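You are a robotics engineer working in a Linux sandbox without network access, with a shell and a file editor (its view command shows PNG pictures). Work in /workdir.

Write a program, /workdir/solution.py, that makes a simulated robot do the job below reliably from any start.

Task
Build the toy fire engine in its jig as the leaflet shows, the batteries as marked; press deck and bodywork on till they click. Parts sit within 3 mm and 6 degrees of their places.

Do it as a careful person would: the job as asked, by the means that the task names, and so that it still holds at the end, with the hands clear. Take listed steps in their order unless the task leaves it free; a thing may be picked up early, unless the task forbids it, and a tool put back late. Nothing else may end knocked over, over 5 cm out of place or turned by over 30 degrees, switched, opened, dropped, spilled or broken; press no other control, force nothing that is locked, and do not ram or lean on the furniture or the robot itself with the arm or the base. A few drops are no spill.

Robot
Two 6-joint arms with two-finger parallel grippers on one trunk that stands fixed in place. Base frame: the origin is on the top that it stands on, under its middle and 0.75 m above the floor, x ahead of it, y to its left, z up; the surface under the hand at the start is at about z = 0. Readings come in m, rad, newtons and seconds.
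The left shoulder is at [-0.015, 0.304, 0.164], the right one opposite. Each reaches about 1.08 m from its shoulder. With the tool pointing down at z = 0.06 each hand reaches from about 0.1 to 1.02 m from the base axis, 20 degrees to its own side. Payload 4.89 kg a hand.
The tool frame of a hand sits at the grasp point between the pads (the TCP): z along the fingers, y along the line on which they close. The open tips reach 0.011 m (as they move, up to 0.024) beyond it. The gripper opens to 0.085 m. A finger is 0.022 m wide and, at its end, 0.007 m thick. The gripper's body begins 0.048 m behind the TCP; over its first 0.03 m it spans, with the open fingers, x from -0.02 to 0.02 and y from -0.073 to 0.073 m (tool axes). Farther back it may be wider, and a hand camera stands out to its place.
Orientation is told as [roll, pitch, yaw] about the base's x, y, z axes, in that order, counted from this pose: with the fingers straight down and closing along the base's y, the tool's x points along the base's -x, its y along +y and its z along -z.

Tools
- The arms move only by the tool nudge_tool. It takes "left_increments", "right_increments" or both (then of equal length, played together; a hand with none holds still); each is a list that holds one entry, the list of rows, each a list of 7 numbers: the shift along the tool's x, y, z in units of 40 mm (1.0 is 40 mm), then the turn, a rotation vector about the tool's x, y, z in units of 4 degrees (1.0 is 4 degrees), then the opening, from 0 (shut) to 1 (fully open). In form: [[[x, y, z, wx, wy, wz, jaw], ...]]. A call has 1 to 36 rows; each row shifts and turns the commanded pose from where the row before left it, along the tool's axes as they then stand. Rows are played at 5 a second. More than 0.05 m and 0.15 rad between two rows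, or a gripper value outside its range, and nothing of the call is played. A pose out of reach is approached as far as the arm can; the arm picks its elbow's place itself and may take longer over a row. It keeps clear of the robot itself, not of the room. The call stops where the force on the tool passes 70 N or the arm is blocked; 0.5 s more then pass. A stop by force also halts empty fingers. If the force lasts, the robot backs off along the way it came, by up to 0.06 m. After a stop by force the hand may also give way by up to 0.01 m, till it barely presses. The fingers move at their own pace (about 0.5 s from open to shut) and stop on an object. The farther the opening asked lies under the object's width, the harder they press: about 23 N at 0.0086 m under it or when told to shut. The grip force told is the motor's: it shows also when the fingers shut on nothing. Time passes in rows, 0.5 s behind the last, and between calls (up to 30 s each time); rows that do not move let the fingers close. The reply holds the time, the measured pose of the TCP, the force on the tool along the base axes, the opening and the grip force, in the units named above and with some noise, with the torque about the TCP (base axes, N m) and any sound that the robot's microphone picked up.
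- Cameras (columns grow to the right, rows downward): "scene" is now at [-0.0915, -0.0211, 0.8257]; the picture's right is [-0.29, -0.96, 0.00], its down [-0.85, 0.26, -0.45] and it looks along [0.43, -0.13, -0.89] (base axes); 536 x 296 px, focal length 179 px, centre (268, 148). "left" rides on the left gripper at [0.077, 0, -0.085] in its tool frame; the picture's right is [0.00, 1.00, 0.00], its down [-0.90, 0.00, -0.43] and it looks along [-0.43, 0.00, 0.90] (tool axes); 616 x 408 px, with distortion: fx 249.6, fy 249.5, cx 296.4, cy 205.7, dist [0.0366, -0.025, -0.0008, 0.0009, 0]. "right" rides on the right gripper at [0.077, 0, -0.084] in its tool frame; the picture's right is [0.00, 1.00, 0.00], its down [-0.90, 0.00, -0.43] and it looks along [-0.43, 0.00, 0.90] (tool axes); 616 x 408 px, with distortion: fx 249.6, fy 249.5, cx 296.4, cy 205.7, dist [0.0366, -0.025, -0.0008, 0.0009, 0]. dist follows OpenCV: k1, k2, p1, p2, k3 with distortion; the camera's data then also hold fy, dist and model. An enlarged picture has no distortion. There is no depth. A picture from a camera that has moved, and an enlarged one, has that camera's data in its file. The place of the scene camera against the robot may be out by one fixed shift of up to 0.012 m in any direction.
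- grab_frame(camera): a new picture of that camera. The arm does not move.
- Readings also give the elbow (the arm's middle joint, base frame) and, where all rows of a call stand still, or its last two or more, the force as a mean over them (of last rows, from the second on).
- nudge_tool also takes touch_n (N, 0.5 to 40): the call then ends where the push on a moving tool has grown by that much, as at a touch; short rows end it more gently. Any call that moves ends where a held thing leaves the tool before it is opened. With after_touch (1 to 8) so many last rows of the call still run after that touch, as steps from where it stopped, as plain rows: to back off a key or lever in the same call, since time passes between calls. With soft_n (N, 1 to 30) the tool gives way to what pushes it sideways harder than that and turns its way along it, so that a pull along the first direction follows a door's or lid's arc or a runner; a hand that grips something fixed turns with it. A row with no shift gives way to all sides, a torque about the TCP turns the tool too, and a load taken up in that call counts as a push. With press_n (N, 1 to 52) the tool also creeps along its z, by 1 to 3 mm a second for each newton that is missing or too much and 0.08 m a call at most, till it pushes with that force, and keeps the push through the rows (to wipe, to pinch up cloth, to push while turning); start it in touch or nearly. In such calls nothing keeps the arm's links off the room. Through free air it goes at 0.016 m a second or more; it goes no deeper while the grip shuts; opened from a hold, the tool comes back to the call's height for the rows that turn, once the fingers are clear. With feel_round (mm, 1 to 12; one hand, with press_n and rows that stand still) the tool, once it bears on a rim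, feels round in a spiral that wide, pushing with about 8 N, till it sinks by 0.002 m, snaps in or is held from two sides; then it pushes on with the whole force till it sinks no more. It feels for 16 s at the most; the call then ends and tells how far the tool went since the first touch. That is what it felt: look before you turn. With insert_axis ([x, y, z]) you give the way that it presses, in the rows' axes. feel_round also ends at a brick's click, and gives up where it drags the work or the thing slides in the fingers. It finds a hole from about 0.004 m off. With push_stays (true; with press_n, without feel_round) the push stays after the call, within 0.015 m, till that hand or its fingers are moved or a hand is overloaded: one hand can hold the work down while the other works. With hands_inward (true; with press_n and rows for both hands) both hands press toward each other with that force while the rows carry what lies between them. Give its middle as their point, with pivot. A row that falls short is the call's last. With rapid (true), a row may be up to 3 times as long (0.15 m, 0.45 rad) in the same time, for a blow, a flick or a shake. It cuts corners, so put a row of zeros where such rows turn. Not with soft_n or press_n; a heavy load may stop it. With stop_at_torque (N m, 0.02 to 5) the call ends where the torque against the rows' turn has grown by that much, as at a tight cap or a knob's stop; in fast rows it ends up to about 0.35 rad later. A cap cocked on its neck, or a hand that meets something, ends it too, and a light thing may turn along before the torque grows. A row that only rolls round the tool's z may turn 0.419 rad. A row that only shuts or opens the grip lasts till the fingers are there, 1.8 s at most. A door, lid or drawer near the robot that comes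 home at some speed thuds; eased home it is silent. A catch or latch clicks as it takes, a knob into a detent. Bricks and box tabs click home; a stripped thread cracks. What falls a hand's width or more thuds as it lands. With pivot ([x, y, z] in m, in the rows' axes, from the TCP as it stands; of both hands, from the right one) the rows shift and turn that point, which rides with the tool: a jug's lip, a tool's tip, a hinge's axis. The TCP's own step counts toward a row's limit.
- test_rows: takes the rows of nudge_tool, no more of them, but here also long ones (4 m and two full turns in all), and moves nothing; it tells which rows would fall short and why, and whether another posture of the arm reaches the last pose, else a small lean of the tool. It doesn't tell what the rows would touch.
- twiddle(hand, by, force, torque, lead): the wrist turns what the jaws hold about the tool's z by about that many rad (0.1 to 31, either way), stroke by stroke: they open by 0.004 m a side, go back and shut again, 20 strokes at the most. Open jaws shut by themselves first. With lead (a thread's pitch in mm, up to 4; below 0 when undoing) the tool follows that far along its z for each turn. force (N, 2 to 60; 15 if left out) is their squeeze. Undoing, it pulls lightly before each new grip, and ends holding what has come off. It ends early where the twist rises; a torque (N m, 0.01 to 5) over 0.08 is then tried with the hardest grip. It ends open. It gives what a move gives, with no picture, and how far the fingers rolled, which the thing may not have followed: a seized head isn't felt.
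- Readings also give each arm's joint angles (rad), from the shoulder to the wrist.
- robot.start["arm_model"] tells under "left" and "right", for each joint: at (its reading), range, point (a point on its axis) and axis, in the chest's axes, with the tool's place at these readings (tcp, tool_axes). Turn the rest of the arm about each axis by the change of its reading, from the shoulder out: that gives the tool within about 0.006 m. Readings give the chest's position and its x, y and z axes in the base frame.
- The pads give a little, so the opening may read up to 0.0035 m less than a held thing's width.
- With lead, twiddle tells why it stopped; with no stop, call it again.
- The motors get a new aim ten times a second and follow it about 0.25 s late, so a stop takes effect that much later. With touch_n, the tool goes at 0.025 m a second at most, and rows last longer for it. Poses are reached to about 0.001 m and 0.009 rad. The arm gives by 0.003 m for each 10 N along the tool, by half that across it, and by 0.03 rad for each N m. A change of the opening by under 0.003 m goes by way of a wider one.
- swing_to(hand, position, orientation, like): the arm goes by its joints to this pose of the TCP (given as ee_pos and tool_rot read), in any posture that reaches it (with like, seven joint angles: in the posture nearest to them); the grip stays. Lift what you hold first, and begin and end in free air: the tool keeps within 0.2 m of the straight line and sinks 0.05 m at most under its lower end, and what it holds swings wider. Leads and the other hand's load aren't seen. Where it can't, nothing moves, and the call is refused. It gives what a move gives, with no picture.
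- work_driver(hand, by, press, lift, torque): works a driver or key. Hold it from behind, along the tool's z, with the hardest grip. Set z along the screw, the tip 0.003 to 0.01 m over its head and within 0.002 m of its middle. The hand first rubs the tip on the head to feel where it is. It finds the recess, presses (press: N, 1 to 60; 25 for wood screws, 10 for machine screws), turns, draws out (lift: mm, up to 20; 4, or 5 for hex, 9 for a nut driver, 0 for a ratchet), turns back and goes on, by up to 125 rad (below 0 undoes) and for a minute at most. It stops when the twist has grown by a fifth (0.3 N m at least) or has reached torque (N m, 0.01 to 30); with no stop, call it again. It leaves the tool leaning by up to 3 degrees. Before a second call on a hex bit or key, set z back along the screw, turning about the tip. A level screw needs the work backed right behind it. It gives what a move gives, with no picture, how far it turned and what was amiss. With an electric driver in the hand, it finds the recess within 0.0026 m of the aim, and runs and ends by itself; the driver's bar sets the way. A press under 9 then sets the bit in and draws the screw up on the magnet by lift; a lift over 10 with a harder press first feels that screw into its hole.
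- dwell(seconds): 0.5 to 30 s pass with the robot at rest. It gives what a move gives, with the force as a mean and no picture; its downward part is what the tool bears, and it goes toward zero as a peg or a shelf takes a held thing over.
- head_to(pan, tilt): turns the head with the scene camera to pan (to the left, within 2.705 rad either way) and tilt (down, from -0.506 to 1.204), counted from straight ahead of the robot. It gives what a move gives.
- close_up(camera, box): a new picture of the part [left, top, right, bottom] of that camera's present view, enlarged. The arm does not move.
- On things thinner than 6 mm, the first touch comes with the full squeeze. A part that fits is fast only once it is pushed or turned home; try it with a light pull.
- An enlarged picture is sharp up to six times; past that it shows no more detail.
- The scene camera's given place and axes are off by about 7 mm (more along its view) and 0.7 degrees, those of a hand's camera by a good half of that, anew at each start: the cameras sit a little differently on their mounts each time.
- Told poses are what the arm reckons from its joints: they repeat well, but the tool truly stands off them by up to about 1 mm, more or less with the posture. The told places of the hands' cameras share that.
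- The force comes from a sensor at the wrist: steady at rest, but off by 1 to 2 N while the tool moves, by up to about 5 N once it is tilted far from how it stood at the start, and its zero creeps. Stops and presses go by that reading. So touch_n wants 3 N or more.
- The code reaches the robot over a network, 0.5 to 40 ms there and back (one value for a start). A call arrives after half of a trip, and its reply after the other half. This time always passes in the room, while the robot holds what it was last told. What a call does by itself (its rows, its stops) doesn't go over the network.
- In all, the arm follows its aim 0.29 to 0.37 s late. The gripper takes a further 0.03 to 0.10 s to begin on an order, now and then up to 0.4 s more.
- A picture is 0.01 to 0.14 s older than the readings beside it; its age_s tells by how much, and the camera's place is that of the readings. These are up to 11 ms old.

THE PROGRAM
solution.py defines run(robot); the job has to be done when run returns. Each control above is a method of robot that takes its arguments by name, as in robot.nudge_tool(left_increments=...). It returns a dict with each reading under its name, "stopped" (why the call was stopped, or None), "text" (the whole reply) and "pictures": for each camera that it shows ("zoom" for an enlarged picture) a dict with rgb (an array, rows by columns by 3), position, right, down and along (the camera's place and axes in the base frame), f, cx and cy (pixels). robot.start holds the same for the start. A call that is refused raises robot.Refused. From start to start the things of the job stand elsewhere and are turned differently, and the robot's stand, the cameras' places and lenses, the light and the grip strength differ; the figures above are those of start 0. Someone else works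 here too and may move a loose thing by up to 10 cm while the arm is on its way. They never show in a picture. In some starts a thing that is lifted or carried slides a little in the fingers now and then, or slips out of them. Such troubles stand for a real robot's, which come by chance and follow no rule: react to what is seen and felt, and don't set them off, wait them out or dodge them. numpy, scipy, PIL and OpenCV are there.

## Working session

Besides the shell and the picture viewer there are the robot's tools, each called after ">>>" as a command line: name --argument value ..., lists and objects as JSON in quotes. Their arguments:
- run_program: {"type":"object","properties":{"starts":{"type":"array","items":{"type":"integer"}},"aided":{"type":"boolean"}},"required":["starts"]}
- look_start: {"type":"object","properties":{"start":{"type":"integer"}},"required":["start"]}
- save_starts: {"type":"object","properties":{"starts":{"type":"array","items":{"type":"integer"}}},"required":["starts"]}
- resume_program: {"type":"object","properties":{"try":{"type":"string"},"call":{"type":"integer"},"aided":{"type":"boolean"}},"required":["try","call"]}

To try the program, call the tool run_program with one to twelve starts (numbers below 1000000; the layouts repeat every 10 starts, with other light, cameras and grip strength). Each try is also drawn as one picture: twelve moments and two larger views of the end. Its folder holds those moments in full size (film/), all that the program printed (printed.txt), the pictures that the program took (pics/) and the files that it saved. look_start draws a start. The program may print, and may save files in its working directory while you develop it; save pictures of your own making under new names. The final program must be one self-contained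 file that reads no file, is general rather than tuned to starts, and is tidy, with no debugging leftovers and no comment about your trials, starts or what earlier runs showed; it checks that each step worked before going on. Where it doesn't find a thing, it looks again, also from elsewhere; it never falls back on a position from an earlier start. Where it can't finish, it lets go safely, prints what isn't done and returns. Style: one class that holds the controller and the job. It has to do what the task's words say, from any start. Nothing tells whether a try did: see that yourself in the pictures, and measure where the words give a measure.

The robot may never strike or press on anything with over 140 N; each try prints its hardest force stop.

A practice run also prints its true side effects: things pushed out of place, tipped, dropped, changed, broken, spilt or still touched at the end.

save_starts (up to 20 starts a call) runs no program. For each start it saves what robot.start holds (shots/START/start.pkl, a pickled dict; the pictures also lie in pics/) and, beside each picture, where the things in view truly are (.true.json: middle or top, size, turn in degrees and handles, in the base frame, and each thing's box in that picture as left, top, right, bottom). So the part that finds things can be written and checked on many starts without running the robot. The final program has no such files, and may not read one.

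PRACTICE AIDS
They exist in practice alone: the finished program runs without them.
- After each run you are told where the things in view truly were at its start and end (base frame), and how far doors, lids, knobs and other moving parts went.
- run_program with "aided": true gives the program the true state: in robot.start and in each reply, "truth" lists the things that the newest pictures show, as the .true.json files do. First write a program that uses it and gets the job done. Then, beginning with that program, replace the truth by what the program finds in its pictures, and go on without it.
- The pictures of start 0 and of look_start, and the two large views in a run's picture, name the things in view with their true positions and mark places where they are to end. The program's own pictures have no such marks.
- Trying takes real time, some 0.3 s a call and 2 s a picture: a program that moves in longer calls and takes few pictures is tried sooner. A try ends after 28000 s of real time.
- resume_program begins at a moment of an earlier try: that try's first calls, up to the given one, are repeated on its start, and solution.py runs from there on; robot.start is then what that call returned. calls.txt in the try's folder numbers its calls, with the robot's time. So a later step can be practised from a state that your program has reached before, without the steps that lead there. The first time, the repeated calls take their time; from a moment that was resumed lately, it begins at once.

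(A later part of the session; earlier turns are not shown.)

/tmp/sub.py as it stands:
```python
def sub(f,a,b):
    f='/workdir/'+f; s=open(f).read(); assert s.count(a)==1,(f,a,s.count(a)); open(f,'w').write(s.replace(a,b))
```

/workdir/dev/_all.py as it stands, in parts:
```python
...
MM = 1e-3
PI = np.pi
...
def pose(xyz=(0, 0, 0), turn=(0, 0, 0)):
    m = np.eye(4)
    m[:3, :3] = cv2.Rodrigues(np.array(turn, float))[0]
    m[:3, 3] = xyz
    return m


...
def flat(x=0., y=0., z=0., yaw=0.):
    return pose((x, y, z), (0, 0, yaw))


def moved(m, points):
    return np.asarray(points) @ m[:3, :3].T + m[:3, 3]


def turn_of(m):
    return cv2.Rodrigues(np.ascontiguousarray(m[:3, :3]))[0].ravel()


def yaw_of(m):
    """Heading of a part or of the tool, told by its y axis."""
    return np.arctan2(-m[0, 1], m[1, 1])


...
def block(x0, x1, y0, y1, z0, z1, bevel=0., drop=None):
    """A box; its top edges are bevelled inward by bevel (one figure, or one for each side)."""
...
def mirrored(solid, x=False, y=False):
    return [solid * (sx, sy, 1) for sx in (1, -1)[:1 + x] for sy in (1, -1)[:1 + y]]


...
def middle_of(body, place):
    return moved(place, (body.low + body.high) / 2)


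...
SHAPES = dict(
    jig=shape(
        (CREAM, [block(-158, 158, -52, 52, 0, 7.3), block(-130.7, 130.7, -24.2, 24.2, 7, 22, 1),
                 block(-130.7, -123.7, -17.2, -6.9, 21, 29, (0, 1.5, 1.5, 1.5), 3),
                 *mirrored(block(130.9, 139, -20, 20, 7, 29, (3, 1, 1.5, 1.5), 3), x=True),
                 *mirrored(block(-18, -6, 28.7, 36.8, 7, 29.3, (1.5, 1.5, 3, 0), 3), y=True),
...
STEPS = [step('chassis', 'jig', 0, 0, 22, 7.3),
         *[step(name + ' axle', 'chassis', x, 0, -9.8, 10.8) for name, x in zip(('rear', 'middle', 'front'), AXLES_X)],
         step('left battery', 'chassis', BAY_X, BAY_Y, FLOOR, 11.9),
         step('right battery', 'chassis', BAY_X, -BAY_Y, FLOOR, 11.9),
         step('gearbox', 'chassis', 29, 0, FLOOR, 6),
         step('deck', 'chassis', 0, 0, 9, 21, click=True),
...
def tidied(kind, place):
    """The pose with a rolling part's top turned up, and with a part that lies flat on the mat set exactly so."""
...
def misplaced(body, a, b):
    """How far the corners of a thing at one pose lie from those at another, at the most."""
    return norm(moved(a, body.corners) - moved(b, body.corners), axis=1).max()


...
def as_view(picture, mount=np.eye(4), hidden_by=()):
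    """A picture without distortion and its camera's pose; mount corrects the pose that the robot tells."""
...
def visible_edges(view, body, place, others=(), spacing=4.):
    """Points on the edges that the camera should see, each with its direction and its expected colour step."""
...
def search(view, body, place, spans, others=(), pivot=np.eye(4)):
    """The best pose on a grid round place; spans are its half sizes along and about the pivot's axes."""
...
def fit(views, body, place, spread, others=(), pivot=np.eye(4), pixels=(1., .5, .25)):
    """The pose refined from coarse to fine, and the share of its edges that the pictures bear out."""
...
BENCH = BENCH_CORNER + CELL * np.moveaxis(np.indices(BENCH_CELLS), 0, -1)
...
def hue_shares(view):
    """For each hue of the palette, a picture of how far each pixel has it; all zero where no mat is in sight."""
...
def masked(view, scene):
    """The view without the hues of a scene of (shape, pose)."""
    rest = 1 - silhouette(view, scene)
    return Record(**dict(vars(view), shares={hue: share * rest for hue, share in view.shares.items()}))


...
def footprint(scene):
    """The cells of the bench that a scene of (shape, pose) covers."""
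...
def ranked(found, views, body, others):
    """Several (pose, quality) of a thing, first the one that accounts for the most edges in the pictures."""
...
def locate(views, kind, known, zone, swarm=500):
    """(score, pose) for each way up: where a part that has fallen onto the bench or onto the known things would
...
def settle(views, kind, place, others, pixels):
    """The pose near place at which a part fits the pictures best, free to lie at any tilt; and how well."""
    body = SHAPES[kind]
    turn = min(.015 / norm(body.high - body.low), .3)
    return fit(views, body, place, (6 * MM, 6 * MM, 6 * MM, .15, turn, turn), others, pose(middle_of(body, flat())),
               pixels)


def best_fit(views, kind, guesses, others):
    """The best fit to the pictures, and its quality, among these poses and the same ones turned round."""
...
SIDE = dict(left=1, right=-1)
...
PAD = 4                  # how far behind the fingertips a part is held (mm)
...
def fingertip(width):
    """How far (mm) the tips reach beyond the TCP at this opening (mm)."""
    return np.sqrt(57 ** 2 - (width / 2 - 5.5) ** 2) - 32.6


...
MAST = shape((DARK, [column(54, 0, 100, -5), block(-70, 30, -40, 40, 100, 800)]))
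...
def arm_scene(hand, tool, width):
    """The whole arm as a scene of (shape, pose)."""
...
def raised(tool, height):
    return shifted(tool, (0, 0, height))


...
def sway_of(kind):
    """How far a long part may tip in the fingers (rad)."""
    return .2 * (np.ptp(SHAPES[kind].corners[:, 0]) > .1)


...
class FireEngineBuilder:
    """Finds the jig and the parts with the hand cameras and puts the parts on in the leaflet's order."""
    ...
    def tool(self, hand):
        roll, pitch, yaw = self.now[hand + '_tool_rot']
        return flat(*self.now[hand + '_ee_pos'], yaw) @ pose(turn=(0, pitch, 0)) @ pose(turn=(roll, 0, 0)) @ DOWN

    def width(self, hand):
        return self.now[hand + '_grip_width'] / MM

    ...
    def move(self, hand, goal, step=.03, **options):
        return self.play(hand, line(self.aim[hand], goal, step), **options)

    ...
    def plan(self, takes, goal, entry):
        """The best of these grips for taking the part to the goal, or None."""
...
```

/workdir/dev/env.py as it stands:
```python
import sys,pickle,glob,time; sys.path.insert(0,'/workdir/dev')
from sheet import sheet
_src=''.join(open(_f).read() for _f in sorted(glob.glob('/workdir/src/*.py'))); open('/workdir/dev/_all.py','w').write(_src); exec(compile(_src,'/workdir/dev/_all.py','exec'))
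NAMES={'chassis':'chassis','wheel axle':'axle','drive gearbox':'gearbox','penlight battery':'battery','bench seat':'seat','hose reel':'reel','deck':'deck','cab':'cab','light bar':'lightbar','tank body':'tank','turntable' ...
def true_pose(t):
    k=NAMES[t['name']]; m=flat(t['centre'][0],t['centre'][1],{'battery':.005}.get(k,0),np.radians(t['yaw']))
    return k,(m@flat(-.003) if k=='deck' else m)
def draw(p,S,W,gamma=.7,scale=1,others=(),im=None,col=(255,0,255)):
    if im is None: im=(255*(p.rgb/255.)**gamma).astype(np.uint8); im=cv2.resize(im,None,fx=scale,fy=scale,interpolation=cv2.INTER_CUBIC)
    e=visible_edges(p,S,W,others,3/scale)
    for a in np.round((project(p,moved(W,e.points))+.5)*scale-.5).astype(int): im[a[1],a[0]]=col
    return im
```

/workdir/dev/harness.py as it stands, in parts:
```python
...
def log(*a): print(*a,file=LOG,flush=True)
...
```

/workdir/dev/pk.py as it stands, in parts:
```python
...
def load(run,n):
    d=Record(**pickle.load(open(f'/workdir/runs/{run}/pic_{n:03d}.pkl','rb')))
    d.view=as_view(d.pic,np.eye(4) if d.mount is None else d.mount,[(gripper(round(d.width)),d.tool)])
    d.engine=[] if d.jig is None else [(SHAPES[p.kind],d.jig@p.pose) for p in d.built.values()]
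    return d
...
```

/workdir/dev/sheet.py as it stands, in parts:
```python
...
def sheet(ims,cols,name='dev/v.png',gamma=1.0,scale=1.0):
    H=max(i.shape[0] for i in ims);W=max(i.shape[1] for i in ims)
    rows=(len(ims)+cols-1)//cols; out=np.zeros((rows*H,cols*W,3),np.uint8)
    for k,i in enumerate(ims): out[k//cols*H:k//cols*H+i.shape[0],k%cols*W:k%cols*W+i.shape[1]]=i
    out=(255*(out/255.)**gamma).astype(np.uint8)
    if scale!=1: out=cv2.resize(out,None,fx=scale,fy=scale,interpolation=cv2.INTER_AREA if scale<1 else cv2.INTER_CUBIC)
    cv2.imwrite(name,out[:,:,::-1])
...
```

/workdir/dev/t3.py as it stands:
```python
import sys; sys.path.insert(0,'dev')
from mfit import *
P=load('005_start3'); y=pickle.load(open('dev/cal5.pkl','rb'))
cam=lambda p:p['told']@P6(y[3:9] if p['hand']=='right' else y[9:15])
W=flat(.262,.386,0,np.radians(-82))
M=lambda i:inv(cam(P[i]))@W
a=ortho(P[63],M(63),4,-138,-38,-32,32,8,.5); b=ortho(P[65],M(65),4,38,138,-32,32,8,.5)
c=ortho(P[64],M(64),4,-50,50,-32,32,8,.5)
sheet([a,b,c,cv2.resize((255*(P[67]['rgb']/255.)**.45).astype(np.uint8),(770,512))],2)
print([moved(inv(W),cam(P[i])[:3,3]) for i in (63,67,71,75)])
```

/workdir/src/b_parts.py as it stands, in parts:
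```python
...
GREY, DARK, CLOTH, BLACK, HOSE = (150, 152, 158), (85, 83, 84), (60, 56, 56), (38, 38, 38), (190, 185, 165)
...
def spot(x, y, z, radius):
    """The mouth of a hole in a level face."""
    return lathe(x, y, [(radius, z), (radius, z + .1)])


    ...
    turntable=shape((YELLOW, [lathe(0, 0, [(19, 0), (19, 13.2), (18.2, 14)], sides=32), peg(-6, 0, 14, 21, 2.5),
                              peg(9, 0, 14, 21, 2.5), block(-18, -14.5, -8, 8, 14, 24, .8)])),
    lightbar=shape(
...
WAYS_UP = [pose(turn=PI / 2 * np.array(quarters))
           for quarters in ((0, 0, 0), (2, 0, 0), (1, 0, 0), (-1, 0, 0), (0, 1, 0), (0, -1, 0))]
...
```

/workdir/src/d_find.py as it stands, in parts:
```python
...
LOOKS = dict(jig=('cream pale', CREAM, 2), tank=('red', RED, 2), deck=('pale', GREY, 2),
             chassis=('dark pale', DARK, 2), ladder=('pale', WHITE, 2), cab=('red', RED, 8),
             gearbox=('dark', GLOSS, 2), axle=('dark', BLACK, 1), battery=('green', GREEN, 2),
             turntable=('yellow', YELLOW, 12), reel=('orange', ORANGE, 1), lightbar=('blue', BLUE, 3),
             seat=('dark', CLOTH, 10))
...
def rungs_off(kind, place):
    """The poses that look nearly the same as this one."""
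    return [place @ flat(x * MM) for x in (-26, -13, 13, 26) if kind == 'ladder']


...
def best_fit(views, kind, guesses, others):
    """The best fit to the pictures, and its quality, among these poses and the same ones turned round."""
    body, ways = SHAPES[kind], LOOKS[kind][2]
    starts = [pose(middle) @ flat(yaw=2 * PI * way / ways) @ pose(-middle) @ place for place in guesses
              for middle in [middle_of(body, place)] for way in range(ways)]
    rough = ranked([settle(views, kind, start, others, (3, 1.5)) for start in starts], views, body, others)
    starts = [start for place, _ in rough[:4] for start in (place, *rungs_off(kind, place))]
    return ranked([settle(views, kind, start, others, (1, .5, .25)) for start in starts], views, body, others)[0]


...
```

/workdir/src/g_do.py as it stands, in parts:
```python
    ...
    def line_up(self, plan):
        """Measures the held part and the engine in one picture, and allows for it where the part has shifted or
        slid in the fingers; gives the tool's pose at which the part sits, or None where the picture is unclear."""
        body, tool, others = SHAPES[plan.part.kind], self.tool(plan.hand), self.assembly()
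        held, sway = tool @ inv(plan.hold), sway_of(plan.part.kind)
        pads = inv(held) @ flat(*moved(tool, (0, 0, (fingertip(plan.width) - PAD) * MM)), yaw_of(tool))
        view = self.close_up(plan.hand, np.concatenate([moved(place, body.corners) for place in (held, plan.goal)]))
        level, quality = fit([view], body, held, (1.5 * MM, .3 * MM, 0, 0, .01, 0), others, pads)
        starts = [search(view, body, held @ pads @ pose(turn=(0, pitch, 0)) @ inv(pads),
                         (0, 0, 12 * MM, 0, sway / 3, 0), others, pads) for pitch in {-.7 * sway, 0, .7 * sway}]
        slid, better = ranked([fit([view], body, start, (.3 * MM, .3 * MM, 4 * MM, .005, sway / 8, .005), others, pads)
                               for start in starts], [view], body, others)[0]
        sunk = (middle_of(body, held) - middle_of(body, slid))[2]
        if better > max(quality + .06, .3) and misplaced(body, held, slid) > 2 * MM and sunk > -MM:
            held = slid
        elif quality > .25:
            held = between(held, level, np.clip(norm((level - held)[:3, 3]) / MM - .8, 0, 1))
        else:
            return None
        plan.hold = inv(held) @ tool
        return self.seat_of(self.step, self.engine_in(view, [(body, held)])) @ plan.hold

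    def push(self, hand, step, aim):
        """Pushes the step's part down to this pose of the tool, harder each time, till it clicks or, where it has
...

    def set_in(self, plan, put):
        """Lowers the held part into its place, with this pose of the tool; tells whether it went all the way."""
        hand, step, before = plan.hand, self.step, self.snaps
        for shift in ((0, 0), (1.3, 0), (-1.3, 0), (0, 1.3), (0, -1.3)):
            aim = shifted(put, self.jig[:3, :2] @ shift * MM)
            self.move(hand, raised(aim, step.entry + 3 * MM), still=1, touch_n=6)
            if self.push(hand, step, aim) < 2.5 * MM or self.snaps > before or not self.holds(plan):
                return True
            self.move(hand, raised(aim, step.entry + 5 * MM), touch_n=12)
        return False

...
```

```bash
cd /workdir; cp -r src src_bak4; ls runs/020_start113/state_* runs/020_start118/state_* | tail -40 | tr '\n' ' '; grep -n '== ladder' runs/020_start11[368]/log.txt; cat dev/mk.py; cat /tmp/sub.py; sed -n 430,436p runs/020_start113/calls.txt | cut -c1-150
```

```text
runs/020_start113/state_067.pkl runs/020_start113/state_089.pkl runs/020_start113/state_111.pkl runs/020_start113/state_133.pkl runs/020_start113/state_155.pkl runs/020_start113/state_180.pkl runs/020_start113/state_202.pkl runs/020_start113/state_224.pkl runs/020_start113/state_247.pkl runs/020_start113/state_269.pkl runs/020_start113/state_309.pkl runs/020_start113/state_339.pkl runs/020_start113/state_362.pkl runs/020_start113/state_387.pkl runs/020_start113/state_410.pkl runs/020_start113/state_432.pkl runs/020_start118/state_036.pkl runs/020_start118/state_096.pkl runs/020_start118/state_149.pkl runs/020_start118/state_171.pkl runs/020_start118/state_193.pkl runs/020_start118/state_215.pkl runs/020_start118/state_240.pkl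 runs/020_start118/state_262.pkl runs/020_start118/state_284.pkl runs/020_start118/state_322.pkl runs/020_start118/state_344.pkl runs/020_start118/state_366.pkl runs/020_start118/state_392.pkl runs/020_start118/state_415.pkl runs/020_start118/state_438.pkl runs/020_start118/state_461.pkl runs/020_start118/state_483.pkl runs/020_start113/log.txt:585:== ladder (call 432, t 661, wall 1097)
runs/020_start116/log.txt:700:== ladder (call 530, t 727, wall 1395)
runs/020_start118/log.txt:647:== ladder (call 483, t 746, wall 1179)
"""mk.py final | dev [resume=FILE] [stop=STEP] [after=CODE]"""
import sys,glob
src=''.join(open(f).read() for f in sorted(glob.glob('/workdir/src/*.py')))
if sys.argv[1]=='dev':
    o=dict(a.split('=',1) for a in sys.argv[2:]); r=o.get('resume')
    after=o.get('after','all(b.put_on(s) for s in STEPS)')
    if after.endswith('.py'): after=open(after).read()
    src+=f"\n\nRESUME={('/workdir/'+r) if r else None!r}\nSTOP_AT={o.get('stop')!r}\nDROP={o.get('drop',0)}\nAFTER={after!r}\n"+open('/workdir/dev/harness.py').read()
compile(src,'solution.py','exec'); open('/workdir/solution.py','w').write(src); print(len(src.splitlines()),'lines')
def sub(f,a,b):
    f='/workdir/'+f; s=open(f).read(); assert s.count(a)==1,(f,a,s.count(a)); open(f,'w').write(s.replace(a,b))
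430 658.5 s test_rows
431 660.6 s nudge_tool
432 660.6 s close_up
433 662.1 s test_rows
434 666.6 s nudge_tool
435 666.6 s close_up
436 667.7 s test_rows
```

```bash
cd /workdir; cat > /tmp/e1.py <<'EOF'
from sub import sub
sub('src/g_do.py','''    def set_in(self, plan, put):
        """Lowers the held part into its place, with this pose of the tool; tells whether it went all the way."""
        hand, step, before = plan.hand, self.step, self.snaps
''','''    def ease_on(self, hand, step, aim):
        """Like push, but ends short of the click: clicking in the grip, the ladder would tug the turntable off."""
        for force in (3, 6):
            self.move(hand, raised(aim, 2 * MM), touch_n=force, step=.001, still=1)
        return self.tool(hand)[2, 3] - aim[2, 3] - MM

    def set_in(self, plan, put):
        """Lowers the held part into its place, with this pose of the tool; tells whether it went all the way."""
        hand, step, before = plan.hand, self.step, self.snaps
        lower = self.ease_on if step.kind == 'ladder' else self.push
''')
sub('src/g_do.py',"if self.push(hand, step, aim) < 2.5 * MM or","if lower(hand, step, aim) < 2.5 * MM or")
EOF
PYTHONPATH=/tmp python /tmp/e1.py; python dev/mk.py dev resume=runs/020_start113/state_432.pkl
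```

```text
1976 lines
```

>>> resume_program --try "020_start113" --call 432 --aided true

```text
start 113: the program ran to its end; ended at 703 s after 28 calls; force stops 0; side effects: none; picture: runs/021_start113/film.png
truly, at the start (base frame, m): chassis middle [0.262, 0.386, 0.015], turned -82.0 degrees; wheel axle middle [0.509, 0.48, 0.022], turned 18.0 degrees; wheel axle middle [0.041, 0.25, 0.022], turned -146.0 degrees; wheel axle middle [0.061, 0.125, 0.022], turned 77.0 degrees; drive gearbox middle [0.376, 0.102, 0.011], turned -89.0 degrees; penlight battery middle [0.463, 0.204, 0.012], turned 8.0 degrees; penlight battery middle [0.47, 0.158, 0.012], turned 8.0 degrees; hose reel middle [0.555, 0.275, 0.01], turned 172.0 degrees; hose reel middle [0.521, -0.338, 0.01], turned 98.0 degrees; deck middle [0.223, -0.346, 0.018], turned -106.0 degrees; cab middle [0.479, -0.456, 0.029], turned -49.0 degrees; light bar middle [0.29, -0.167, 0.008], turned -95.0 degrees; tank body middle [0.428, -0.225, 0.029], turned -79.0 degrees; turntable middle [0.192, -0.033, 0.012], turned -40.0 degrees; ladder middle [0.42, -0.1, 0.006], turned -169.0 degrees; battery rest middle [0.466, 0.181, 0.004], turned -82.0 degrees
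truly, at the end (base frame, m): chassis middle [0.275, 0.02, 0.037], turned -90.0 degrees; wheel axle middle [0.276, 0.062, 0.034], turned -90.0 degrees; wheel axle middle [0.275, -0.08, 0.034], turned -90.0 degrees; wheel axle middle [0.276, 0.133, 0.034], turned 89.0 degrees; drive gearbox middle [0.275, -0.01, 0.037], turned -90.0 degrees; penlight battery middle [0.289, 0.097, 0.033], turned -90.0 degrees; penlight battery middle [0.262, 0.097, 0.033], turned 90.0 degrees; hose reel middle [0.261, 0.13, 0.062], turned 172.0 degrees; hose reel middle [0.29, 0.131, 0.062], turned 128.0 degrees; deck middle [0.275, 0.017, 0.049], turned -90.0 degrees; cab middle [0.275, -0.079, 0.081], turned -90.0 degrees; light bar middle [0.275, -0.092, 0.112], turned -90.0 degrees; tank body middle [0.275, 0.027, 0.081], turned -90.0 degrees; turntable middle [0.275, 0.077, 0.108], turned -91.0 degrees; ladder middle [0.275, 0.009, 0.116], turned -90.0 degrees; battery rest middle [0.466, 0.182, 0.004], turned -82.0 degrees
pressed ladder True 1 -> 0 460
calls 460 t 702.6 wall 38
```

```bash
cd /workdir; cut -c1-170 runs/021_start113/log.txt | tail -32; python dev/mk.py dev resume=runs/020_start118/state_483.pkl
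```

```text
443 close_up right
   fit 443 ladder d [0.3, 0.1, 0.0] [0.0, 0.0, 0.0] q 0.56
   fit 443 ladder d [0.0, 0.3, 0.8] [-0.0, -0.8, 0.1] q 0.55
   fit 443 ladder d [0.2, 0.3, 0.3] [-0.0, -0.2, 0.1] q 0.57
   fit 443 ladder d [0.3, 0.3, 0.1] [-0.0, 0.1, 0.2] q 0.56
   fit 443 engine d [-0.8, 0.5, 0.0] [-0.0, -0.0, -0.1] q 0.63
   TRUE held ladder [-0.9, -0.2, -0.1] yaw 0.5 tilt 0
444 t679.5 nudge r 2 {'touch_n': 6} (274.7,49.6,145.4 y89.5) F [-0.3, 0.7, -0.4] w26.1 g22 
445 t681.9 nudge r 9 {'touch_n': 3} (274.7,49.5,137.8 y89.5) F [-0.1, 0.4, 0.2] w26.1 g22 
446 t683.0 nudge r 2 {'touch_n': 6} (274.7,49.5,137.9 y89.5) F [0.1, 0.6, 0.1] w26.1 g22 
  SET ladder True [0.2, -0.2, 2.2] calls 3
447 t684.2 nudge r 1  (274.5,50.1,137.6 y89.2) F [-0.1, 0.3, 0.1] w31.2 g0 
448 t685.5 nudge r 3  (274.2,49.8,179.4 y89.2) F [-0.2, 0.6, 0.0] w31.2 g0 
450 t687.0 nudge r 4  (274.1,4.0,211.7 y89.1) F [-0.1, 0.6, -0.4] w85.0 g0 
451 close_up right
453 t689.1 nudge r 7  (238.7,41.7,199.1 y89.6) F [-0.7, 1.4, -0.9] w85.0 g0 
454 close_up right
   fit 451 engine d [-0.9, 0.6, 0.1] [-0.0, 0.0, -0.2] q 0.56
   fit 454 engine d [-0.0, 0.5, 0.3] [-0.0, 0.0, -0.2] q 0.47
   fit 451 454 ladder d [-0.1, 0.2, 1.5] [-0.1, 0.1, 0.3] q 0.68
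   fit 451 454 ladder d [-0.1, 0.0, 1.5] [-0.2, 0.1, 0.3] q 0.52
   fit 451 454 ladder d [-0.1, 0.1, 1.5] [-0.2, 0.2, 0.3] q 0.57
   fit 451 454 ladder d [-0.1, 0.2, 1.5] [-0.2, 0.1, 0.3] q 0.57
   fit 451 454 ladder d [-0.1, 0.3, 1.4] [-0.2, -0.1, 0.3] q 0.56
   TRUE seated ladder [-0.1, 0.3, 2.0] yaw 0.3 tilt 0
456 t694.3 nudge r 7  (273.9,74.8,195.2 y89.4) F [0.0, 0.4, 0.2] w0.0 g18 
457 t696.3 nudge r 2 {'touch_n': 5} (274.3,75.0,161.0 y89.4) F [0.4, 0.4, 0.0] w0.0 g18 
458 t698.0 nudge r 5 {'touch_n': 5} (274.1,74.9,151.7 y89.4) F [0.3, 0.5, 0.0] w0.0 g18 
459 t701.4 nudge r 20 {'touch_n': 3} (274.3,74.3,147.3 y89.4) F [-0.2, 0.2, 0.3] w0.0 g18 heard: snap | stopped in row 14 (right hand): TOUCH
460 t702.6 nudge r 3  (273.9,74.6,196.4 y89.4) F [-0.1, 0.5, -0.3] w0.0 g18 
pressed ladder True 1 -> 0 460
calls 460 t 702.6 wall 38
1976 lines
```

>>> resume_program --try "020_start118" --call 483 --aided true

```text
start 118: the program ran to its end; ended at 792 s after 28 calls; force stops 0; side effects: none; picture: runs/022_start118/film.png
truly, at the start (base frame, m): chassis middle [0.165, 0.004, 0.015], turned 82.0 degrees; wheel axle middle [0.232, 0.224, 0.022], turned -89.0 degrees; wheel axle middle [0.313, -0.027, 0.024], turned 160.0 degrees; wheel axle middle [0.491, 0.124, 0.022], turned -141.0 degrees; drive gearbox middle [0.368, -0.178, 0.011], turned -76.0 degrees; penlight battery middle [0.47, -0.147, 0.012], turned 12.0 degrees; penlight battery middle [0.48, -0.192, 0.012], turned 12.0 degrees; bench seat middle [0.196, -0.243, 0.017], turned 90.0 degrees; hose reel middle [0.43, -0.33, 0.01], turned -117.0 degrees; hose reel middle [0.404, -0.084, 0.01], turned -11.0 degrees; deck middle [0.147, -0.622, 0.018], turned 134.0 degrees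; light bar middle [0.355, -0.293, 0.008], turned -44.0 degrees; tank body middle [0.522, -0.508, 0.029], turned 2.0 degrees; turntable middle [0.381, -0.407, 0.012], turned 173.0 degrees; ladder middle [0.113, -0.272, 0.006], turned 112.0 degrees; carton of wheels middle [0.64, 0.14, 0.075], turned -89.0 degrees
truly, at the end (base frame, m): chassis middle [0.276, -0.281, 0.037], turned -90.0 degrees; wheel axle middle [0.276, -0.166, 0.034], turned -90.0 degrees; wheel axle middle [0.276, -0.38, 0.034], turned 90.0 degrees; wheel axle middle [0.276, -0.239, 0.034], turned -90.0 degrees; penlight battery middle [0.262, -0.204, 0.033], turned 90.0 degrees; penlight battery middle [0.289, -0.203, 0.033], turned -90.0 degrees; hose reel middle [0.29, -0.169, 0.062], turned -86.0 degrees; hose reel middle [0.261, -0.169, 0.062], turned -11.0 degrees; deck middle [0.276, -0.284, 0.049], turned -90.0 degrees; cab middle [0.276, -0.38, 0.081], turned -90.0 degrees; light bar middle [0.276, -0.393, 0.112], turned -90.0 degrees; tank body middle [0.276, -0.274, 0.081], turned -90.0 degrees; turntable middle [0.276, -0.224, 0.108], turned -90.0 degrees; ladder middle [0.276, -0.292, 0.116], turned -90.0 degrees; battery rest middle [0.475, -0.169, 0.004], turned -78.0 degrees; wheel rest middle [0.348, 0.054, 0.005], turned -88.0 degrees
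slid ladder 494 [0.2, -0.0, 0.0] [0.0, -0.0, 0.0]
pressed ladder True 1 -> 0 511
calls 511 t 792.1 wall 40
```

```bash
cd /workdir; cat /tmp/t3.py; cat dev/pk.py
```

```text
import re,glob,numpy as np
rows=[]
for f in sorted(glob.glob('/workdir/runs/01[49]*/log.txt')):
    L=open(f).read().split('\n'); lean=0
    for i,l in enumerate(L):
        if 'PICK' in l: lean=int(re.search(r'lean (\d+)',l)[1])
        if 'TRUE held' in l:
            fits=[x for x in L[i-5:i] if x.startswith('   fit') and 'engine' not in x][-2:]; eng=[x for x in L[i-3:i] if 'engine' in x]
            if len(fits)<2: continue
            num=lambda s:[float(v) for v in re.findall(r'-?\d+\.\d+',s)]
            a,b,t=num(fits[0]),num(fits[1]),num(l); e=num(eng[0]) if eng else [0]*7
            rows.append((f.split('/')[-2],fits[0].split()[1],l.split()[2],lean,a,b,t,e))
print(len(rows))
small=[r for r in rows if abs(r[6][2])<1.2]
for k in sorted({r[2] for r in rows}):
    R=[r for r in small if r[2]==k]; ax=np.array([r[4][:2] for r in R]); t=np.array([r[6][:2] for r in R])
    print(k,len(R),'true rms',np.sqrt((t**2).mean(0)).round(2),'fit-true rms',np.sqrt(((ax-t)**2).mean(0)).round(2),'fit mean',ax.mean(0).round(2))
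for r in rows:
    if abs(r[4][0])>1.1 or abs(r[4][1])>1.1 or abs(r[6][2])>1.2 or abs(r[6][0])>1.3: print(r[0][2:],r[1],r[2],r[3],'| lat',r[4][:2],r[4][-1],'| slid',r[5][0],r[5][2],r[5][4],r[5][-1],'| true',r[6][:3])
exec(open('/workdir/dev/env.py').read())
def load(run,n):
    d=Record(**pickle.load(open(f'/workdir/runs/{run}/pic_{n:03d}.pkl','rb')))
    d.view=as_view(d.pic,np.eye(4) if d.mount is None else d.mount,[(gripper(round(d.width)),d.tool)])
    d.engine=[] if d.jig is None else [(SHAPES[p.kind],d.jig@p.pose) for p in d.built.values()]
    return d
def crop(im,x0,y0,x1,y1,s=2): return cv2.resize(im[y0:y1,x0:x1],None,fx=s,fy=s,interpolation=cv2.INTER_CUBIC)
def fitpic(run,n): return cv2.imread(f'/workdir/runs/{run}/fit_{n:03d}.png')[...,::-1].copy()
def builder(run,state,n=None):
    """a builder as it stood at a saved state, with what picture n knew"""
    d=load(run,n) if n else load(run,int(sorted(glob.glob(f'/workdir/runs/{run}/pic_*.pkl'))[0][-7:-4]))
    b=FireEngineBuilder(Record(start=d.now)); vars(b).update(pickle.load(open(f'/workdir/runs/{run}/state_{state:03d}.pkl','rb')))
    if n: b.built,b.loose,b.active=d.built,d.loose,d.hand; b.aim[d.hand]=d.tool
    b.step=[s for s in STEPS if s.name==(d.step if n else b.step.name)][0]
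    return b
```

```bash
cd /workdir; cat > /tmp/t6.py <<'EOF'
exec(open('/workdir/dev/pk.py').read())
import re
for f in sorted(glob.glob('/workdir/runs/0[12][049]_*/log.txt')):
    run=f.split('/')[-2]; L=open(f).read().split('\n')
    for i,l in enumerate(L):
        if 'TRUE held turntable' in l:
            n=int([x for x in L[i-6:i] if x.startswith('   fit')][0].split()[1])
            try: d=load(run,n)
            except Exception as e: continue
            st=[s for s in STEPS if s.name=='turntable'][0]; goal=d.jig@d.built['tank'].pose@st.seat; body=SHAPES['turntable']
            pads=moved(d.tool,(0,0,(fingertip(38)-PAD)*MM)); lean=np.arccos(-d.tool[2,2])
            held=flat(*pads[:2],pads[2]-(1.5+PAD*np.cos(lean)+11*np.sin(lean))*MM,yaw_of(goal))
            pv=inv(held)@flat(*pads,yaw_of(d.tool))
            level,q=fit([d.view],body,held,(1.5*MM,.3*MM,0,0,.01,0),d.engine,pv)
            s=search(d.view,body,held,(0,0,12*MM,0,0,.35),d.engine,pv)
            sl,b=fit([d.view],body,s,(.3*MM,.3*MM,4*MM,.005,0,.05),d.engine,pv)
            e=inv(held)@sl
            print(run,n,l[22:],'| q %.2f better %.2f'%(q,b),np.round(e[:3,3]/MM,1),np.round(np.degrees(turn_of(e)),1),round(misplaced(body,held,sl)/MM,1))
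EOF
python /tmp/t6.py
```

```text
014_start0 367  [-0.3, -0.4, -0.3] yaw -0.2 tilt 0 | q 0.47 better 0.52 [-0.1  0.2 -1. ] [0.  0.  0.1] 1.0
014_start1 458  [-0.2, -0.4, -9.9] yaw -11.2 tilt 179 | q 0.40 better 0.41 [ 0.2  0.2 -0.1] [ -0.1  -0.1 -19.4] 7.0
014_start1 492  [0.4, 0.0, -10.7] yaw -10.4 tilt 178 | q 0.44 better 0.42 [0.3 0.5 0.6] [-0.  -0.  -7.6] 3.3
014_start1 526  [0.8, -0.7, -10.6] yaw -10.6 tilt 179 | q 0.30 better 0.27 [0.  0.  0.4] [ -0.   -0.  -14.7] 5.1
014_start3 359  [0.2, -0.4, -0.5] yaw -1.0 tilt 0 | q 0.50 better 0.49 [ 0.5 -0.4 -0.3] [-0.  -0.  -1.3] 1.1
014_start4 352  [-0.0, 0.1, 0.1] yaw 0.0 tilt 1 | q 0.50 better 0.50 [-0.3 -0.   0.3] [-0.1 -0.   1.3] 0.8
014_start6 357  [-0.1, 0.5, -0.6] yaw 0.4 tilt 0 | q 0.47 better 0.47 [-0.2  0.2 -0.3] [-0.   0.   0.4] 0.5
014_start7 444  [-0.7, -0.4, 2.5] yaw 1.1 tilt 2 | q 0.39 better 0.42 [-0.3 -0.1  1.7] [-0.1 -0.   1.4] 1.9
014_start9 341  [-0.4, -0.5, -0.2] yaw -0.1 tilt 0 | q 0.49 better 0.44 [ 0.6 -0.2  0.3] [0. 0. 6.] 2.6
019_start112 396  [-0.2, 0.1, -0.0] yaw -0.2 tilt 0 | q 0.47 better 0.41 [-0.5  0.2 -1.1] [0.  0.  7.1] 3.1
019_start114 369  [-0.1, 0.4, 0.0] yaw 0.2 tilt 0 | q 0.51 better 0.46 [-0.3 -0.4 -0.2] [-0.   0.  -8.1] 3.2
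019_start115 485  [-0.3, -0.1, -0.5] yaw -0.2 tilt 0 | q 0.40 better 0.43 [-0.   0.7 -0.9] [ 0. -0. -4.] 2.2
019_start117 500  [-0.2, 0.2, 0.0] yaw -0.8 tilt 0 | q 0.51 better 0.50 [-0.3  0.3  0.2] [0.1 0.  0.6] 0.7
019_start118 396  [0.1, -0.1, -0.3] yaw 0.1 tilt 0 | q 0.48 better 0.50 [-0.4  0.1 -0.5] [-0.  -0.  -0.8] 0.8
020_start110 392  [0.6, -0.3, 0.0] yaw -0.1 tilt 0 | q 0.52 better 0.52 [-0.3 -0.1 -0. ] [-0.   0.  -0.4] 0.4
020_start111 370  [-0.6, -0.4, 0.2] yaw 0.2 tilt 0 | q 0.50 better 0.53 [ 0.2 -0.1 -0.8] [ 0.  -0.  -0.3] 0.8
020_start113 398  [-0.4, -0.4, -0.3] yaw -1.2 tilt 0 | q 0.50 better 0.50 [-0.   0.3 -0.4] [-0.  -0.  -0.3] 0.6
020_start116 451  [0.5, -0.7, 1.8] yaw -12.0 tilt 1 | q 0.39 better 0.46 [-0.6  0.1  1.4] [  0.   -0.  -11.3] 4.6
020_start116 496  [-0.1, -0.8, -0.4] yaw -0.9 tilt 0 | q 0.56 better 0.56 [ 0.1  0.  -0.4] [-0.   0.  -0.2] 0.5
020_start118 449  [0.4, 0.2, 0.4] yaw 0.0 tilt 0 | q 0.52 better 0.52 [-0.3 -0.   0.1] [-0.   0.  -0.4] 0.4
020_start119 371  [0.0, 0.1, -0.5] yaw -0.4 tilt 0 | q 0.45 better 0.45 [0.1 0.1 0.1] [-0.1 -0.1 -1.8] 0.8
```

```bash
cd /workdir; cat > /tmp/e2.py <<'EOF'
from sub import sub
sub('src/g_do.py','''        held, sway = tool @ inv(plan.hold), sway_of(plan.part.kind)
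''','''        held, sway, roll = tool @ inv(plan.hold), sway_of(plan.part.kind), .35 * (plan.part.kind == 'turntable')
''')
sub('src/g_do.py','''(0, 0, 12 * MM, 0, sway / 3, 0), others, pads) for pitch in {-.7 * sway, 0, .7 * sway}]
        slid, better = ranked([fit([view], body, start, (.3 * MM, .3 * MM, 4 * MM, .005, sway / 8, .005), others, pads)
                               for start in starts], [view], body, others)[0]
''','''(0, 0, 12 * MM, 0, sway / 3, roll), others, pads) for pitch in {-.7 * sway, 0, .7 * sway}]
        spread = (.3 * MM, .3 * MM, 4 * MM, .005, sway / 8, .005 + roll / 8)
        slid, better = ranked([fit([view], body, start, spread, others, pads) for start in starts], [view], body,
                              others)[0]
''')
EOF
PYTHONPATH=/tmp python /tmp/e2.py; cat dev/f1.py; ls runs/*/search_*.pkl | wc -l;  ls runs/*/search_*.pkl | cut -d/ -f2 | uniq -c
```

```text
exec(open('/workdir/dev/pk.py').read())
def frame(run,n):
    d=load(run,n); now=d.now
    b=FireEngineBuilder(Record(start=now))
    robot=[l for a in SIDE for l in arm_scene(a,b.tool(a),b.width(a))]+[(MAST,flat())]
    v=as_view(d.pic,d.mount,robot); v.shares=hue_shares(v); d.view=v; return d
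run=sys.argv[1]; ns=list(map(int,sys.argv[3:])); kind=sys.argv[2]
D=[frame(run,n) for n in ns[:-1]]; views=[d.view for d in D]
d0=load(run,int(sys.argv[-1])); ns=ns[:-1]
known=d0.engine+[(SHAPES[p.kind],p.pose) for p in d0.loose if p.kind!=kind]
zone=(BENCH[...,0]<.52)&(np.abs(BENCH[...,1]-d0.jig[1,3])<.62)
T=[t for d in D for t in d.truth if NAMES.get(t['name'])==kind][0]; print(T)
t0=time.time(); F=locate(views,kind,known,zone); print('%.1fs'%(time.time()-t0))
ims=[]
for sc,p in F:
    t0=time.time(); p2,q=settle(views,kind,p,known,(3,2,1))
    print(round(sc,2),np.round(middle_of(SHAPES[kind],p)/MM),np.round(p[2,:3],2),round(np.degrees(yaw_of(p))),'->',round(q,2),np.round(middle_of(SHAPES[kind],p2)/MM),np.round(p2[2,:3],2),round(np.degrees(yaw_of(p2))),'%.1fs'%(time.time()-t0))
    if len(ims)<2: ims.append(draw(views[0],SHAPES[kind],p2,scale=1.5,others=known))
sheet(ims,2,name='/workdir/dev/v.png')
40
      1 014_start0
      5 014_start1
      2 014_start5
      1 014_start6
      2 014_start7
     11 014_start9
      2 019_start111
      2 019_start112
      6 019_start113
      2 019_start115
      2 019_start117
      2 020_start116
      2 020_start118
```

```bash
cd /workdir; export OMP_NUM_THREADS=1 OPENBLAS_NUM_THREADS=1; cat > dev/f2.py <<'EOF'
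exec(open('/workdir/dev/pk.py').read())
def frame(run,n):
    d=load(run,n); b=FireEngineBuilder(Record(start=d.now))
    robot=[l for a in SIDE for l in arm_scene(a,b.tool(a),b.width(a))]+[(MAST,flat())]
    v=as_view(d.pic,d.mount,robot); v.shares=hue_shares(v); return v,d
for f in sys.argv[1:]:
    run=f.split('/')[-2]; S=Record(**pickle.load(open(f,'rb'))); t0=time.time()
    if not S.close or not S.truth: print(f,'no close/truth'); continue
    F=[frame(run,n) for n in S.views]; views=[v for v,_ in F]; close=[load(run,n).view for n in S.close[-3:]]
    kind=S.kind; body=SHAPES[kind]; known=[(SHAPES[k],m) for k,m in S.known]; jig=F[0][1].jig
    zone=(BENCH[...,0]<.64)&(np.abs(BENCH[...,1]-jig[1,3])<.62)
    tall=[(Record(solids=[s for s in S.fixed.solids if s.corners[:,2].max()>.1]),flat())]
    views=[masked(v,tall) for v in views]
    G=[p for sc,p in locate(views,kind,known,zone&~footprint(tall)) if sc>.1]
    G=[settle(views,kind,p,known,(3,2,1)) for p in (*G,*S.hints)]
    if S.found is not None and S.found[2,2]>.99: G.append((S.found,1))
    T=[t for n in S.close[-3:] for t in load(run,n).truth or [] if NAMES.get(t['name'])==kind] or S.truth
    ref=middle_of(body,S.found) if S.found is not None else T[0]['centre']
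    t=min(T,key=lambda t:norm(t['centre']-ref))
    G=[p for p,_ in G if norm(middle_of(body,p)-t['centre'])<.04]
    if not G: print(f[5:],kind,'no guess near'); continue
    p,q=best_fit(close,kind,G,known); p=tidied(kind,p)
    print(f[5:],kind,len(G),'q %.2f'%q,'err',np.round((t['centre']-middle_of(body,p))/MM),'tilt',round(np.degrees(np.arccos(np.clip(p[2,2],-1,1)))),'true',t['tilt'],'yaw',round(np.degrees(yaw_of(p))),t['yaw'],'%.0fs'%(time.time()-t0),flush=True)
EOF
(python dev/f2.py runs/014*/search_*.pkl > /tmp/a.txt 2>&1 &) ; python dev/f2.py runs/019*/search_*.pkl > /tmp/b.txt 2>&1; sleep 60; cat /tmp/a.txt /tmp/b.txt
```

```text
Traceback (most recent call last):
  File "/workdir/dev/f2.py", line 15, in <module>
    G=[settle(views,kind,p,known,(3,2,1)) for p in (*G,*S.hints)]
                                                        ^^^^^^^
AttributeError: 'types.SimpleNamespace' object has no attribute 'hints'
019_start111/search_103.pkl axle 1 q 0.64 err [-1. -1.  0.] tilt 0 true 37 yaw 85 -95.0 3s
019_start111/search_170.pkl axle 1 q 0.65 err [ 0. -0.  0.] tilt 0 true 148 yaw 119 -61.0 2s
019_start112/search_055.pkl chassis 4 q 0.54 err [ 0. -1.  0.] tilt 0 true 0 yaw 44 44.0 8s
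019_start112/search_150.pkl axle 4 q 0.64 err [0. 0. 0.] tilt 0 true 1 yaw 172 172.0 3s
019_start113/search_315.pkl reel 8 q 0.59 err [ 1. -0.  0.] tilt 0 true 0 yaw 0 172.0 3s
019_start113/search_347.pkl reel 8 q 0.62 err [ 1. -0.  0.] tilt 0 true 0 yaw -37 172.0 4s
019_start113/search_379.pkl reel 5 q 0.59 err [ 1. -0.  0.] tilt 0 true 0 yaw -45 172.0 3s
019_start113/search_411.pkl reel 8 q 0.63 err [ 1. -0.  0.] tilt 0 true 0 yaw -2 172.0 4s
019_start113/search_443.pkl reel 7 q 0.62 err [ 1. -0.  0.] tilt 0 true 0 yaw 0 172.0 4s
019_start113/search_475.pkl reel 6 q 0.61 err [ 1. -0.  0.] tilt 0 true 0 yaw -4 172.0 3s
019_start115/search_273.pkl gearbox 2 q 0.48 err [-1.  0. -1.] tilt 4 true 4 yaw -90 -90.0 3s
019_start115/search_419.pkl tank 5 q 0.67 err [-1.  1. -0.] tilt 0 true 0 yaw -111 -111.0 4s
019_start117/search_218.pkl battery 7 q 0.51 err [-1. -0. -0.] tilt 0 true 10 yaw 87 87.0 4s
019_start117/search_258.pkl battery 7 q 0.49 err [-0.  0. -0.] tilt 0 true 24 yaw 87 87.0 4s
```

```bash
cd /workdir; export OMP_NUM_THREADS=1 OPENBLAS_NUM_THREADS=1; sed -i 's/\*S.hints/*getattr(S,"hints",())/' dev/f2.py; python dev/f2.py runs/014*/search_*.pkl
```

```text
014_start0/search_308.pkl tank 5 q 0.58 err [-0.  0. -0.] tilt 0 true 0 yaw 86 86.0 4s
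014_start1/search_239.pkl deck 4 q 0.44 err [ 0. -0.  0.] tilt 0 true 0 yaw -53 -53.0 4s
014_start1/search_403.pkl turntable 6 q 0.64 err [ 1. -0. -0.] tilt 150 true 150 yaw 157 -30.0 8s
014_start1/search_439.pkl turntable 6 q 0.46 err [-4. -3. -9.] tilt 30 true 150 yaw 9 -30.0 8s
014_start1/search_562.pkl turntable 6 q 0.62 err [ 0.  0. -0.] tilt 150 true 150 yaw 29 -31.0 8s
014_start1/search_598.pkl turntable 6 q 0.63 err [0. 0. 0.] tilt 150 true 150 yaw 156 -31.0 8sTraceback (most recent call last):
  File "/workdir/dev/f2.py", line 19, in <module>
    t=min(T,key=lambda t:norm(t['centre']-ref))
  File "/workdir/dev/f2.py", line 19, in <lambda>
    t=min(T,key=lambda t:norm(t['centre']-ref))
                              ~~~~~~~~~~~^~~~
TypeError: unsupported operand type(s) for -: 'list' and 'list'
```

```bash
cd /workdir; export OMP_NUM_THREADS=1 OPENBLAS_NUM_THREADS=1; sed -i "s/else T\[0\]\['centre'\]/else np.array(T[0]['centre'])/" dev/f2.py; python dev/f2.py runs/014_start[5679]/search_*.pkl; cat > /tmp/t7.py <<'EOF'
import sys; sys.argv=['x','/workdir/runs/014_start1/search_439.pkl']
exec(open('/workdir/dev/f2.py').read())
print(t, S.close)
for g in G: print('guess',np.round((middle_of(body,g)-t['centre'])/MM),np.round(g[2,:3],2))
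ways=12
starts=[pose(m)@flat(yaw=2*PI*w/ways)@pose(-m)@pl for pl in G for m in [middle_of(body,pl)] for w in range(ways)]
R=ranked([settle(close,kind,s,known,(3,1.5)) for s in starts],close,body,known)
for g,q in R[:12]:
    g2,q2=settle(close,kind,g,known,(1,.5,.25))
    print('%.2f'%q,np.round((middle_of(body,g)-t['centre'])/MM),np.round(g[2,:3],2),'-> %.2f'%q2,np.round((middle_of(body,g2)-t['centre'])/MM),np.round(g2[2,:3],2),round(np.degrees(yaw_of(g2))))
sheet([draw(v,body,p,scale=.8,others=known) for v in close],3,name='/workdir/dev/v.png')
EOF
python /tmp/t7.py
```

```text
014_start5/search_212.pkl gearbox no guess near
014_start5/search_246.pkl gearbox no guess near
014_start6/search_182.pkl gearbox 4 q 0.55 err [-1.  0.  0.] tilt 180 true 0 yaw 98 -82.0 3s
014_start7/search_205.pkl battery 7 q 0.52 err [ 0. -0. -0.] tilt 0 true 42 yaw 88 88.0 3s
014_start7/search_342.pkl reel 7 q 0.61 err [ 0. -0.  0.] tilt 0 true 0 yaw 157 24.0 4s
014_start9/search_401.pkl ladder no guess near
014_start9/search_434.pkl ladder no guess near
014_start9/search_473.pkl ladder no guess near
014_start9/search_521.pkl ladder no guess near
014_start9/search_566.pkl ladder no guess near
014_start9/search_614.pkl ladder no guess near
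014_start9/search_653.pkl ladder no guess near
014_start9/search_692.pkl ladder no guess near
014_start9/search_731.pkl ladder no guess near
014_start9/search_770.pkl ladder no guess near
014_start9/search_818.pkl ladder no guess near
dir/runs/014_start1/search_439.pkl turntable 6 q 0.46 err [-4. -3. -9.] tilt 30 true 150 yaw 9 -30.0 8s
{'name': 'turntable', 'centre': [0.35, -0.273, 0.011], 'size': [0.038, 0.038, 0.024], 'yaw': -30.0, 'tilt': 150, 'foot_top_z': [-0.013, 0.034]} [442, 445, 448]
guess [3. 3. 7.] [-0.05 -0.43  0.9 ]
guess [2. 6. 3.] [ 0.03  0.81 -0.58]
guess [-3. -2.  5.] [ 0.28  0.87 -0.41]
guess [1. 1. 5.] [-0.61 -0.79 -0.06]
guess [-1.  1.  8.] [-0.99 -0.06  0.14]
guess [ 2.  9. 12.] [0.99 0.16 0.02]
0.61 [4. 3. 9.] [-0.27 -0.4   0.88] -> 0.45 [4. 3. 9.] [-0.33 -0.38  0.87] -10
0.60 [4. 3. 9.] [-0.1  -0.48  0.87] -> 0.44 [4. 3. 9.] [-0.08 -0.49  0.87] -44
0.55 [2. 4. 8.] [-0.27 -0.3   0.92] -> 0.46 [4. 3. 9.] [-0.43 -0.25  0.87] 9
0.54 [4. 3. 9.] [ 0.06 -0.48  0.87] -> 0.42 [4. 3. 9.] [-0.01 -0.5   0.87] -53
0.52 [-0.  1.  9.] [ 0.01 -0.35  0.94] -> 0.27 [ 1.  1. 10.] [ 0.09 -0.19  0.98] 117
0.53 [0. 3. 8.] [-0.05 -0.37  0.93] -> 0.23 [-0.  3.  8.] [-0.03 -0.21  0.98] 50
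0.52 [0. 1. 8.] [-0.01 -0.33  0.94] -> 0.24 [1. 0. 9.] [ 0.06 -0.25  0.97] 131
0.52 [-0.  3.  8.] [-0.12 -0.38  0.92] -> 0.21 [-0.  3.  8.] [-0.14 -0.35  0.93] 77
0.52 [2. 0. 8.] [-0.08 -0.37  0.93] -> 0.26 [2. 0. 9.] [-0.12 -0.33  0.94] -126
0.49 [-0. -0.  9.] [-0.18 -0.39  0.9 ] -> 0.24 [-1.  0.  9.] [-0.2  -0.3   0.93] 167
0.50 [ 3. -0.  9.] [ 0.02 -0.39  0.92] -> 0.27 [ 3. -0. 10.] [ 0.03 -0.41  0.91] -156
0.48 [3. 0. 8.] [-0.12 -0.35  0.93] -> 0.24 [ 3. -0. 10.] [-0.25 -0.38  0.89] -108
```

View /workdir/dev/v.png

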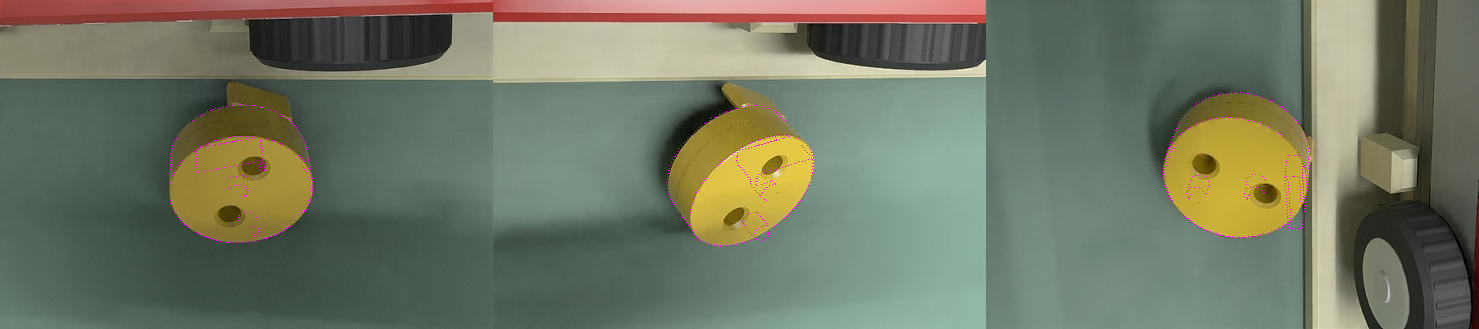

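```bash
cd /workdir; export OMP_NUM_THREADS=1 OPENBLAS_NUM_THREADS=1; cat > /tmp/e3.py <<'EOF'
from sub import sub
sub('src/d_find.py','''    """The best fit to the pictures, and its quality, among these poses and the same ones turned round."""
    body, ways = SHAPES[kind], LOOKS[kind][2]
    starts = [pose(middle) @ flat(yaw=2 * PI * way / ways) @ pose(-middle) @ place for place in guesses
              for middle in [middle_of(body, place)] for way in range(ways)]
    rough = ranked([settle(views, kind, start, others, (3, 1.5)) for start in starts], views, body, others)
    starts = [start for place, _ in rough[:4] for start in (place, *rungs_off(kind, place))]
    return ranked([settle(views, kind, start, others, (1, .5, .25)) for start in starts], views, body, others)[0]
''','''    """The best fit to the pictures, and its quality, among these poses and the same ones turned round or over."""
    body, ways = SHAPES[kind], LOOKS[kind][2]
    bulk, spins = flat(z=body.solids[0].corners[:, 2].mean()), 12 if kind == 'turntable' else 4

    def best_of(starts, *pixels):
        return ranked([settle(views, kind, start, others, pixels) for start in starts], views, body, others)

    found = best_of([pose(middle) @ flat(yaw=2 * PI * way / ways) @ pose(-middle) @ place for place in guesses
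                     for middle in [middle_of(body, place)] for way in range(ways)], 3, 1.5)
    found = best_of([place for place, _ in found[:4]], 1, .5)
    found = best_of([found[0][0] @ bulk @ way @ flat(yaw=2 * PI * spin / spins) @ inv(bulk) for way in WAYS_UP
                     for spin in range(spins)], 1.5, .7)
    return best_of([start for place, _ in found[:4] for start in (place, *rungs_off(kind, place))], 1, .5, .25)[0]
''')
sub('src/b_parts.py','''block(-18, -14.5, -8, 8, 14, 24, .8)])),''','''block(-18, -14.5, -8, 8, 14, 24, .8)]),
                    (BLACK, mirrored(spot(9, 0, -.1, 3), x=True))),''')
EOF
PYTHONPATH=/tmp python /tmp/e3.py; cat dev/env.py | head -30; cat > /tmp/t7.py <<'EOF'
import sys; sys.argv=['x','/workdir/runs/014_start6/search_182.pkl']
exec(open('/workdir/dev/f2.py').read())
bulk=flat(z=.0107)
for way in WAYS_UP[:2]:
  for y in (0,PI):
    g,q=settle(close,kind,p@bulk@way@flat(yaw=y)@inv(bulk),known,(1,.5,.25)); a=sum(visible_edges(v,body,g,known).weight.sum() for v in close)
    print(np.round(g[2,:3],2),round(np.degrees(yaw_of(g))),round(q,3),round(a),round((q-.3)*a))
sheet([(255*(v.rgb/255.)**.6).astype(np.uint8) for v in close],3,name='/workdir/dev/v.png')
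EOF
python dev/f2.py runs/014_start1/search_4*.pkl; python /tmp/t7.py
```

```text
import sys,pickle,glob,time; sys.path.insert(0,'/workdir/dev')
from sheet import sheet
_src=''.join(open(_f).read() for _f in sorted(glob.glob('/workdir/src/*.py'))); open('/workdir/dev/_all.py','w').write(_src); exec(compile(_src,'/workdir/dev/_all.py','exec'))
NAMES={'chassis':'chassis','wheel axle':'axle','drive gearbox':'gearbox','penlight battery':'battery','bench seat':'seat','hose reel':'reel','deck':'deck','cab':'cab','light bar':'lightbar','tank body':'tank','turntable':'turntable','ladder':'ladder'}
def true_pose(t):
    k=NAMES[t['name']]; m=flat(t['centre'][0],t['centre'][1],{'battery':.005}.get(k,0),np.radians(t['yaw']))
    return k,(m@flat(-.003) if k=='deck' else m)
def draw(p,S,W,gamma=.7,scale=1,others=(),im=None,col=(255,0,255)):
    if im is None: im=(255*(p.rgb/255.)**gamma).astype(np.uint8); im=cv2.resize(im,None,fx=scale,fy=scale,interpolation=cv2.INTER_CUBIC)
    e=visible_edges(p,S,W,others,3/scale)
    for a in np.round((project(p,moved(W,e.points))+.5)*scale-.5).astype(int): im[a[1],a[0]]=col
    return im
014_start1/search_403.pkl turntable 6 q 0.59 err [ 1. -0. -0.] tilt 150 true 150 yaw 158 -30.0 17s
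014_start1/search_439.pkl turntable 6 q 0.60 err [ 1. -0.  0.] tilt 150 true 150 yaw 158 -30.0 16s
dir/runs/014_start6/search_182.pkl gearbox 4 q 0.55 err [-1.  0.  0.] tilt 180 true 0 yaw 98 -82.0 5s
[-0.   -0.02 -1.  ] 98 0.554 969 246
[ 0.01  0.01 -1.  ] -85 0.328 948 27
[-0.    0.02  1.  ] -82 0.555 918 234
[ 0.01 -0.01  1.  ] 95 0.331 899 28
```

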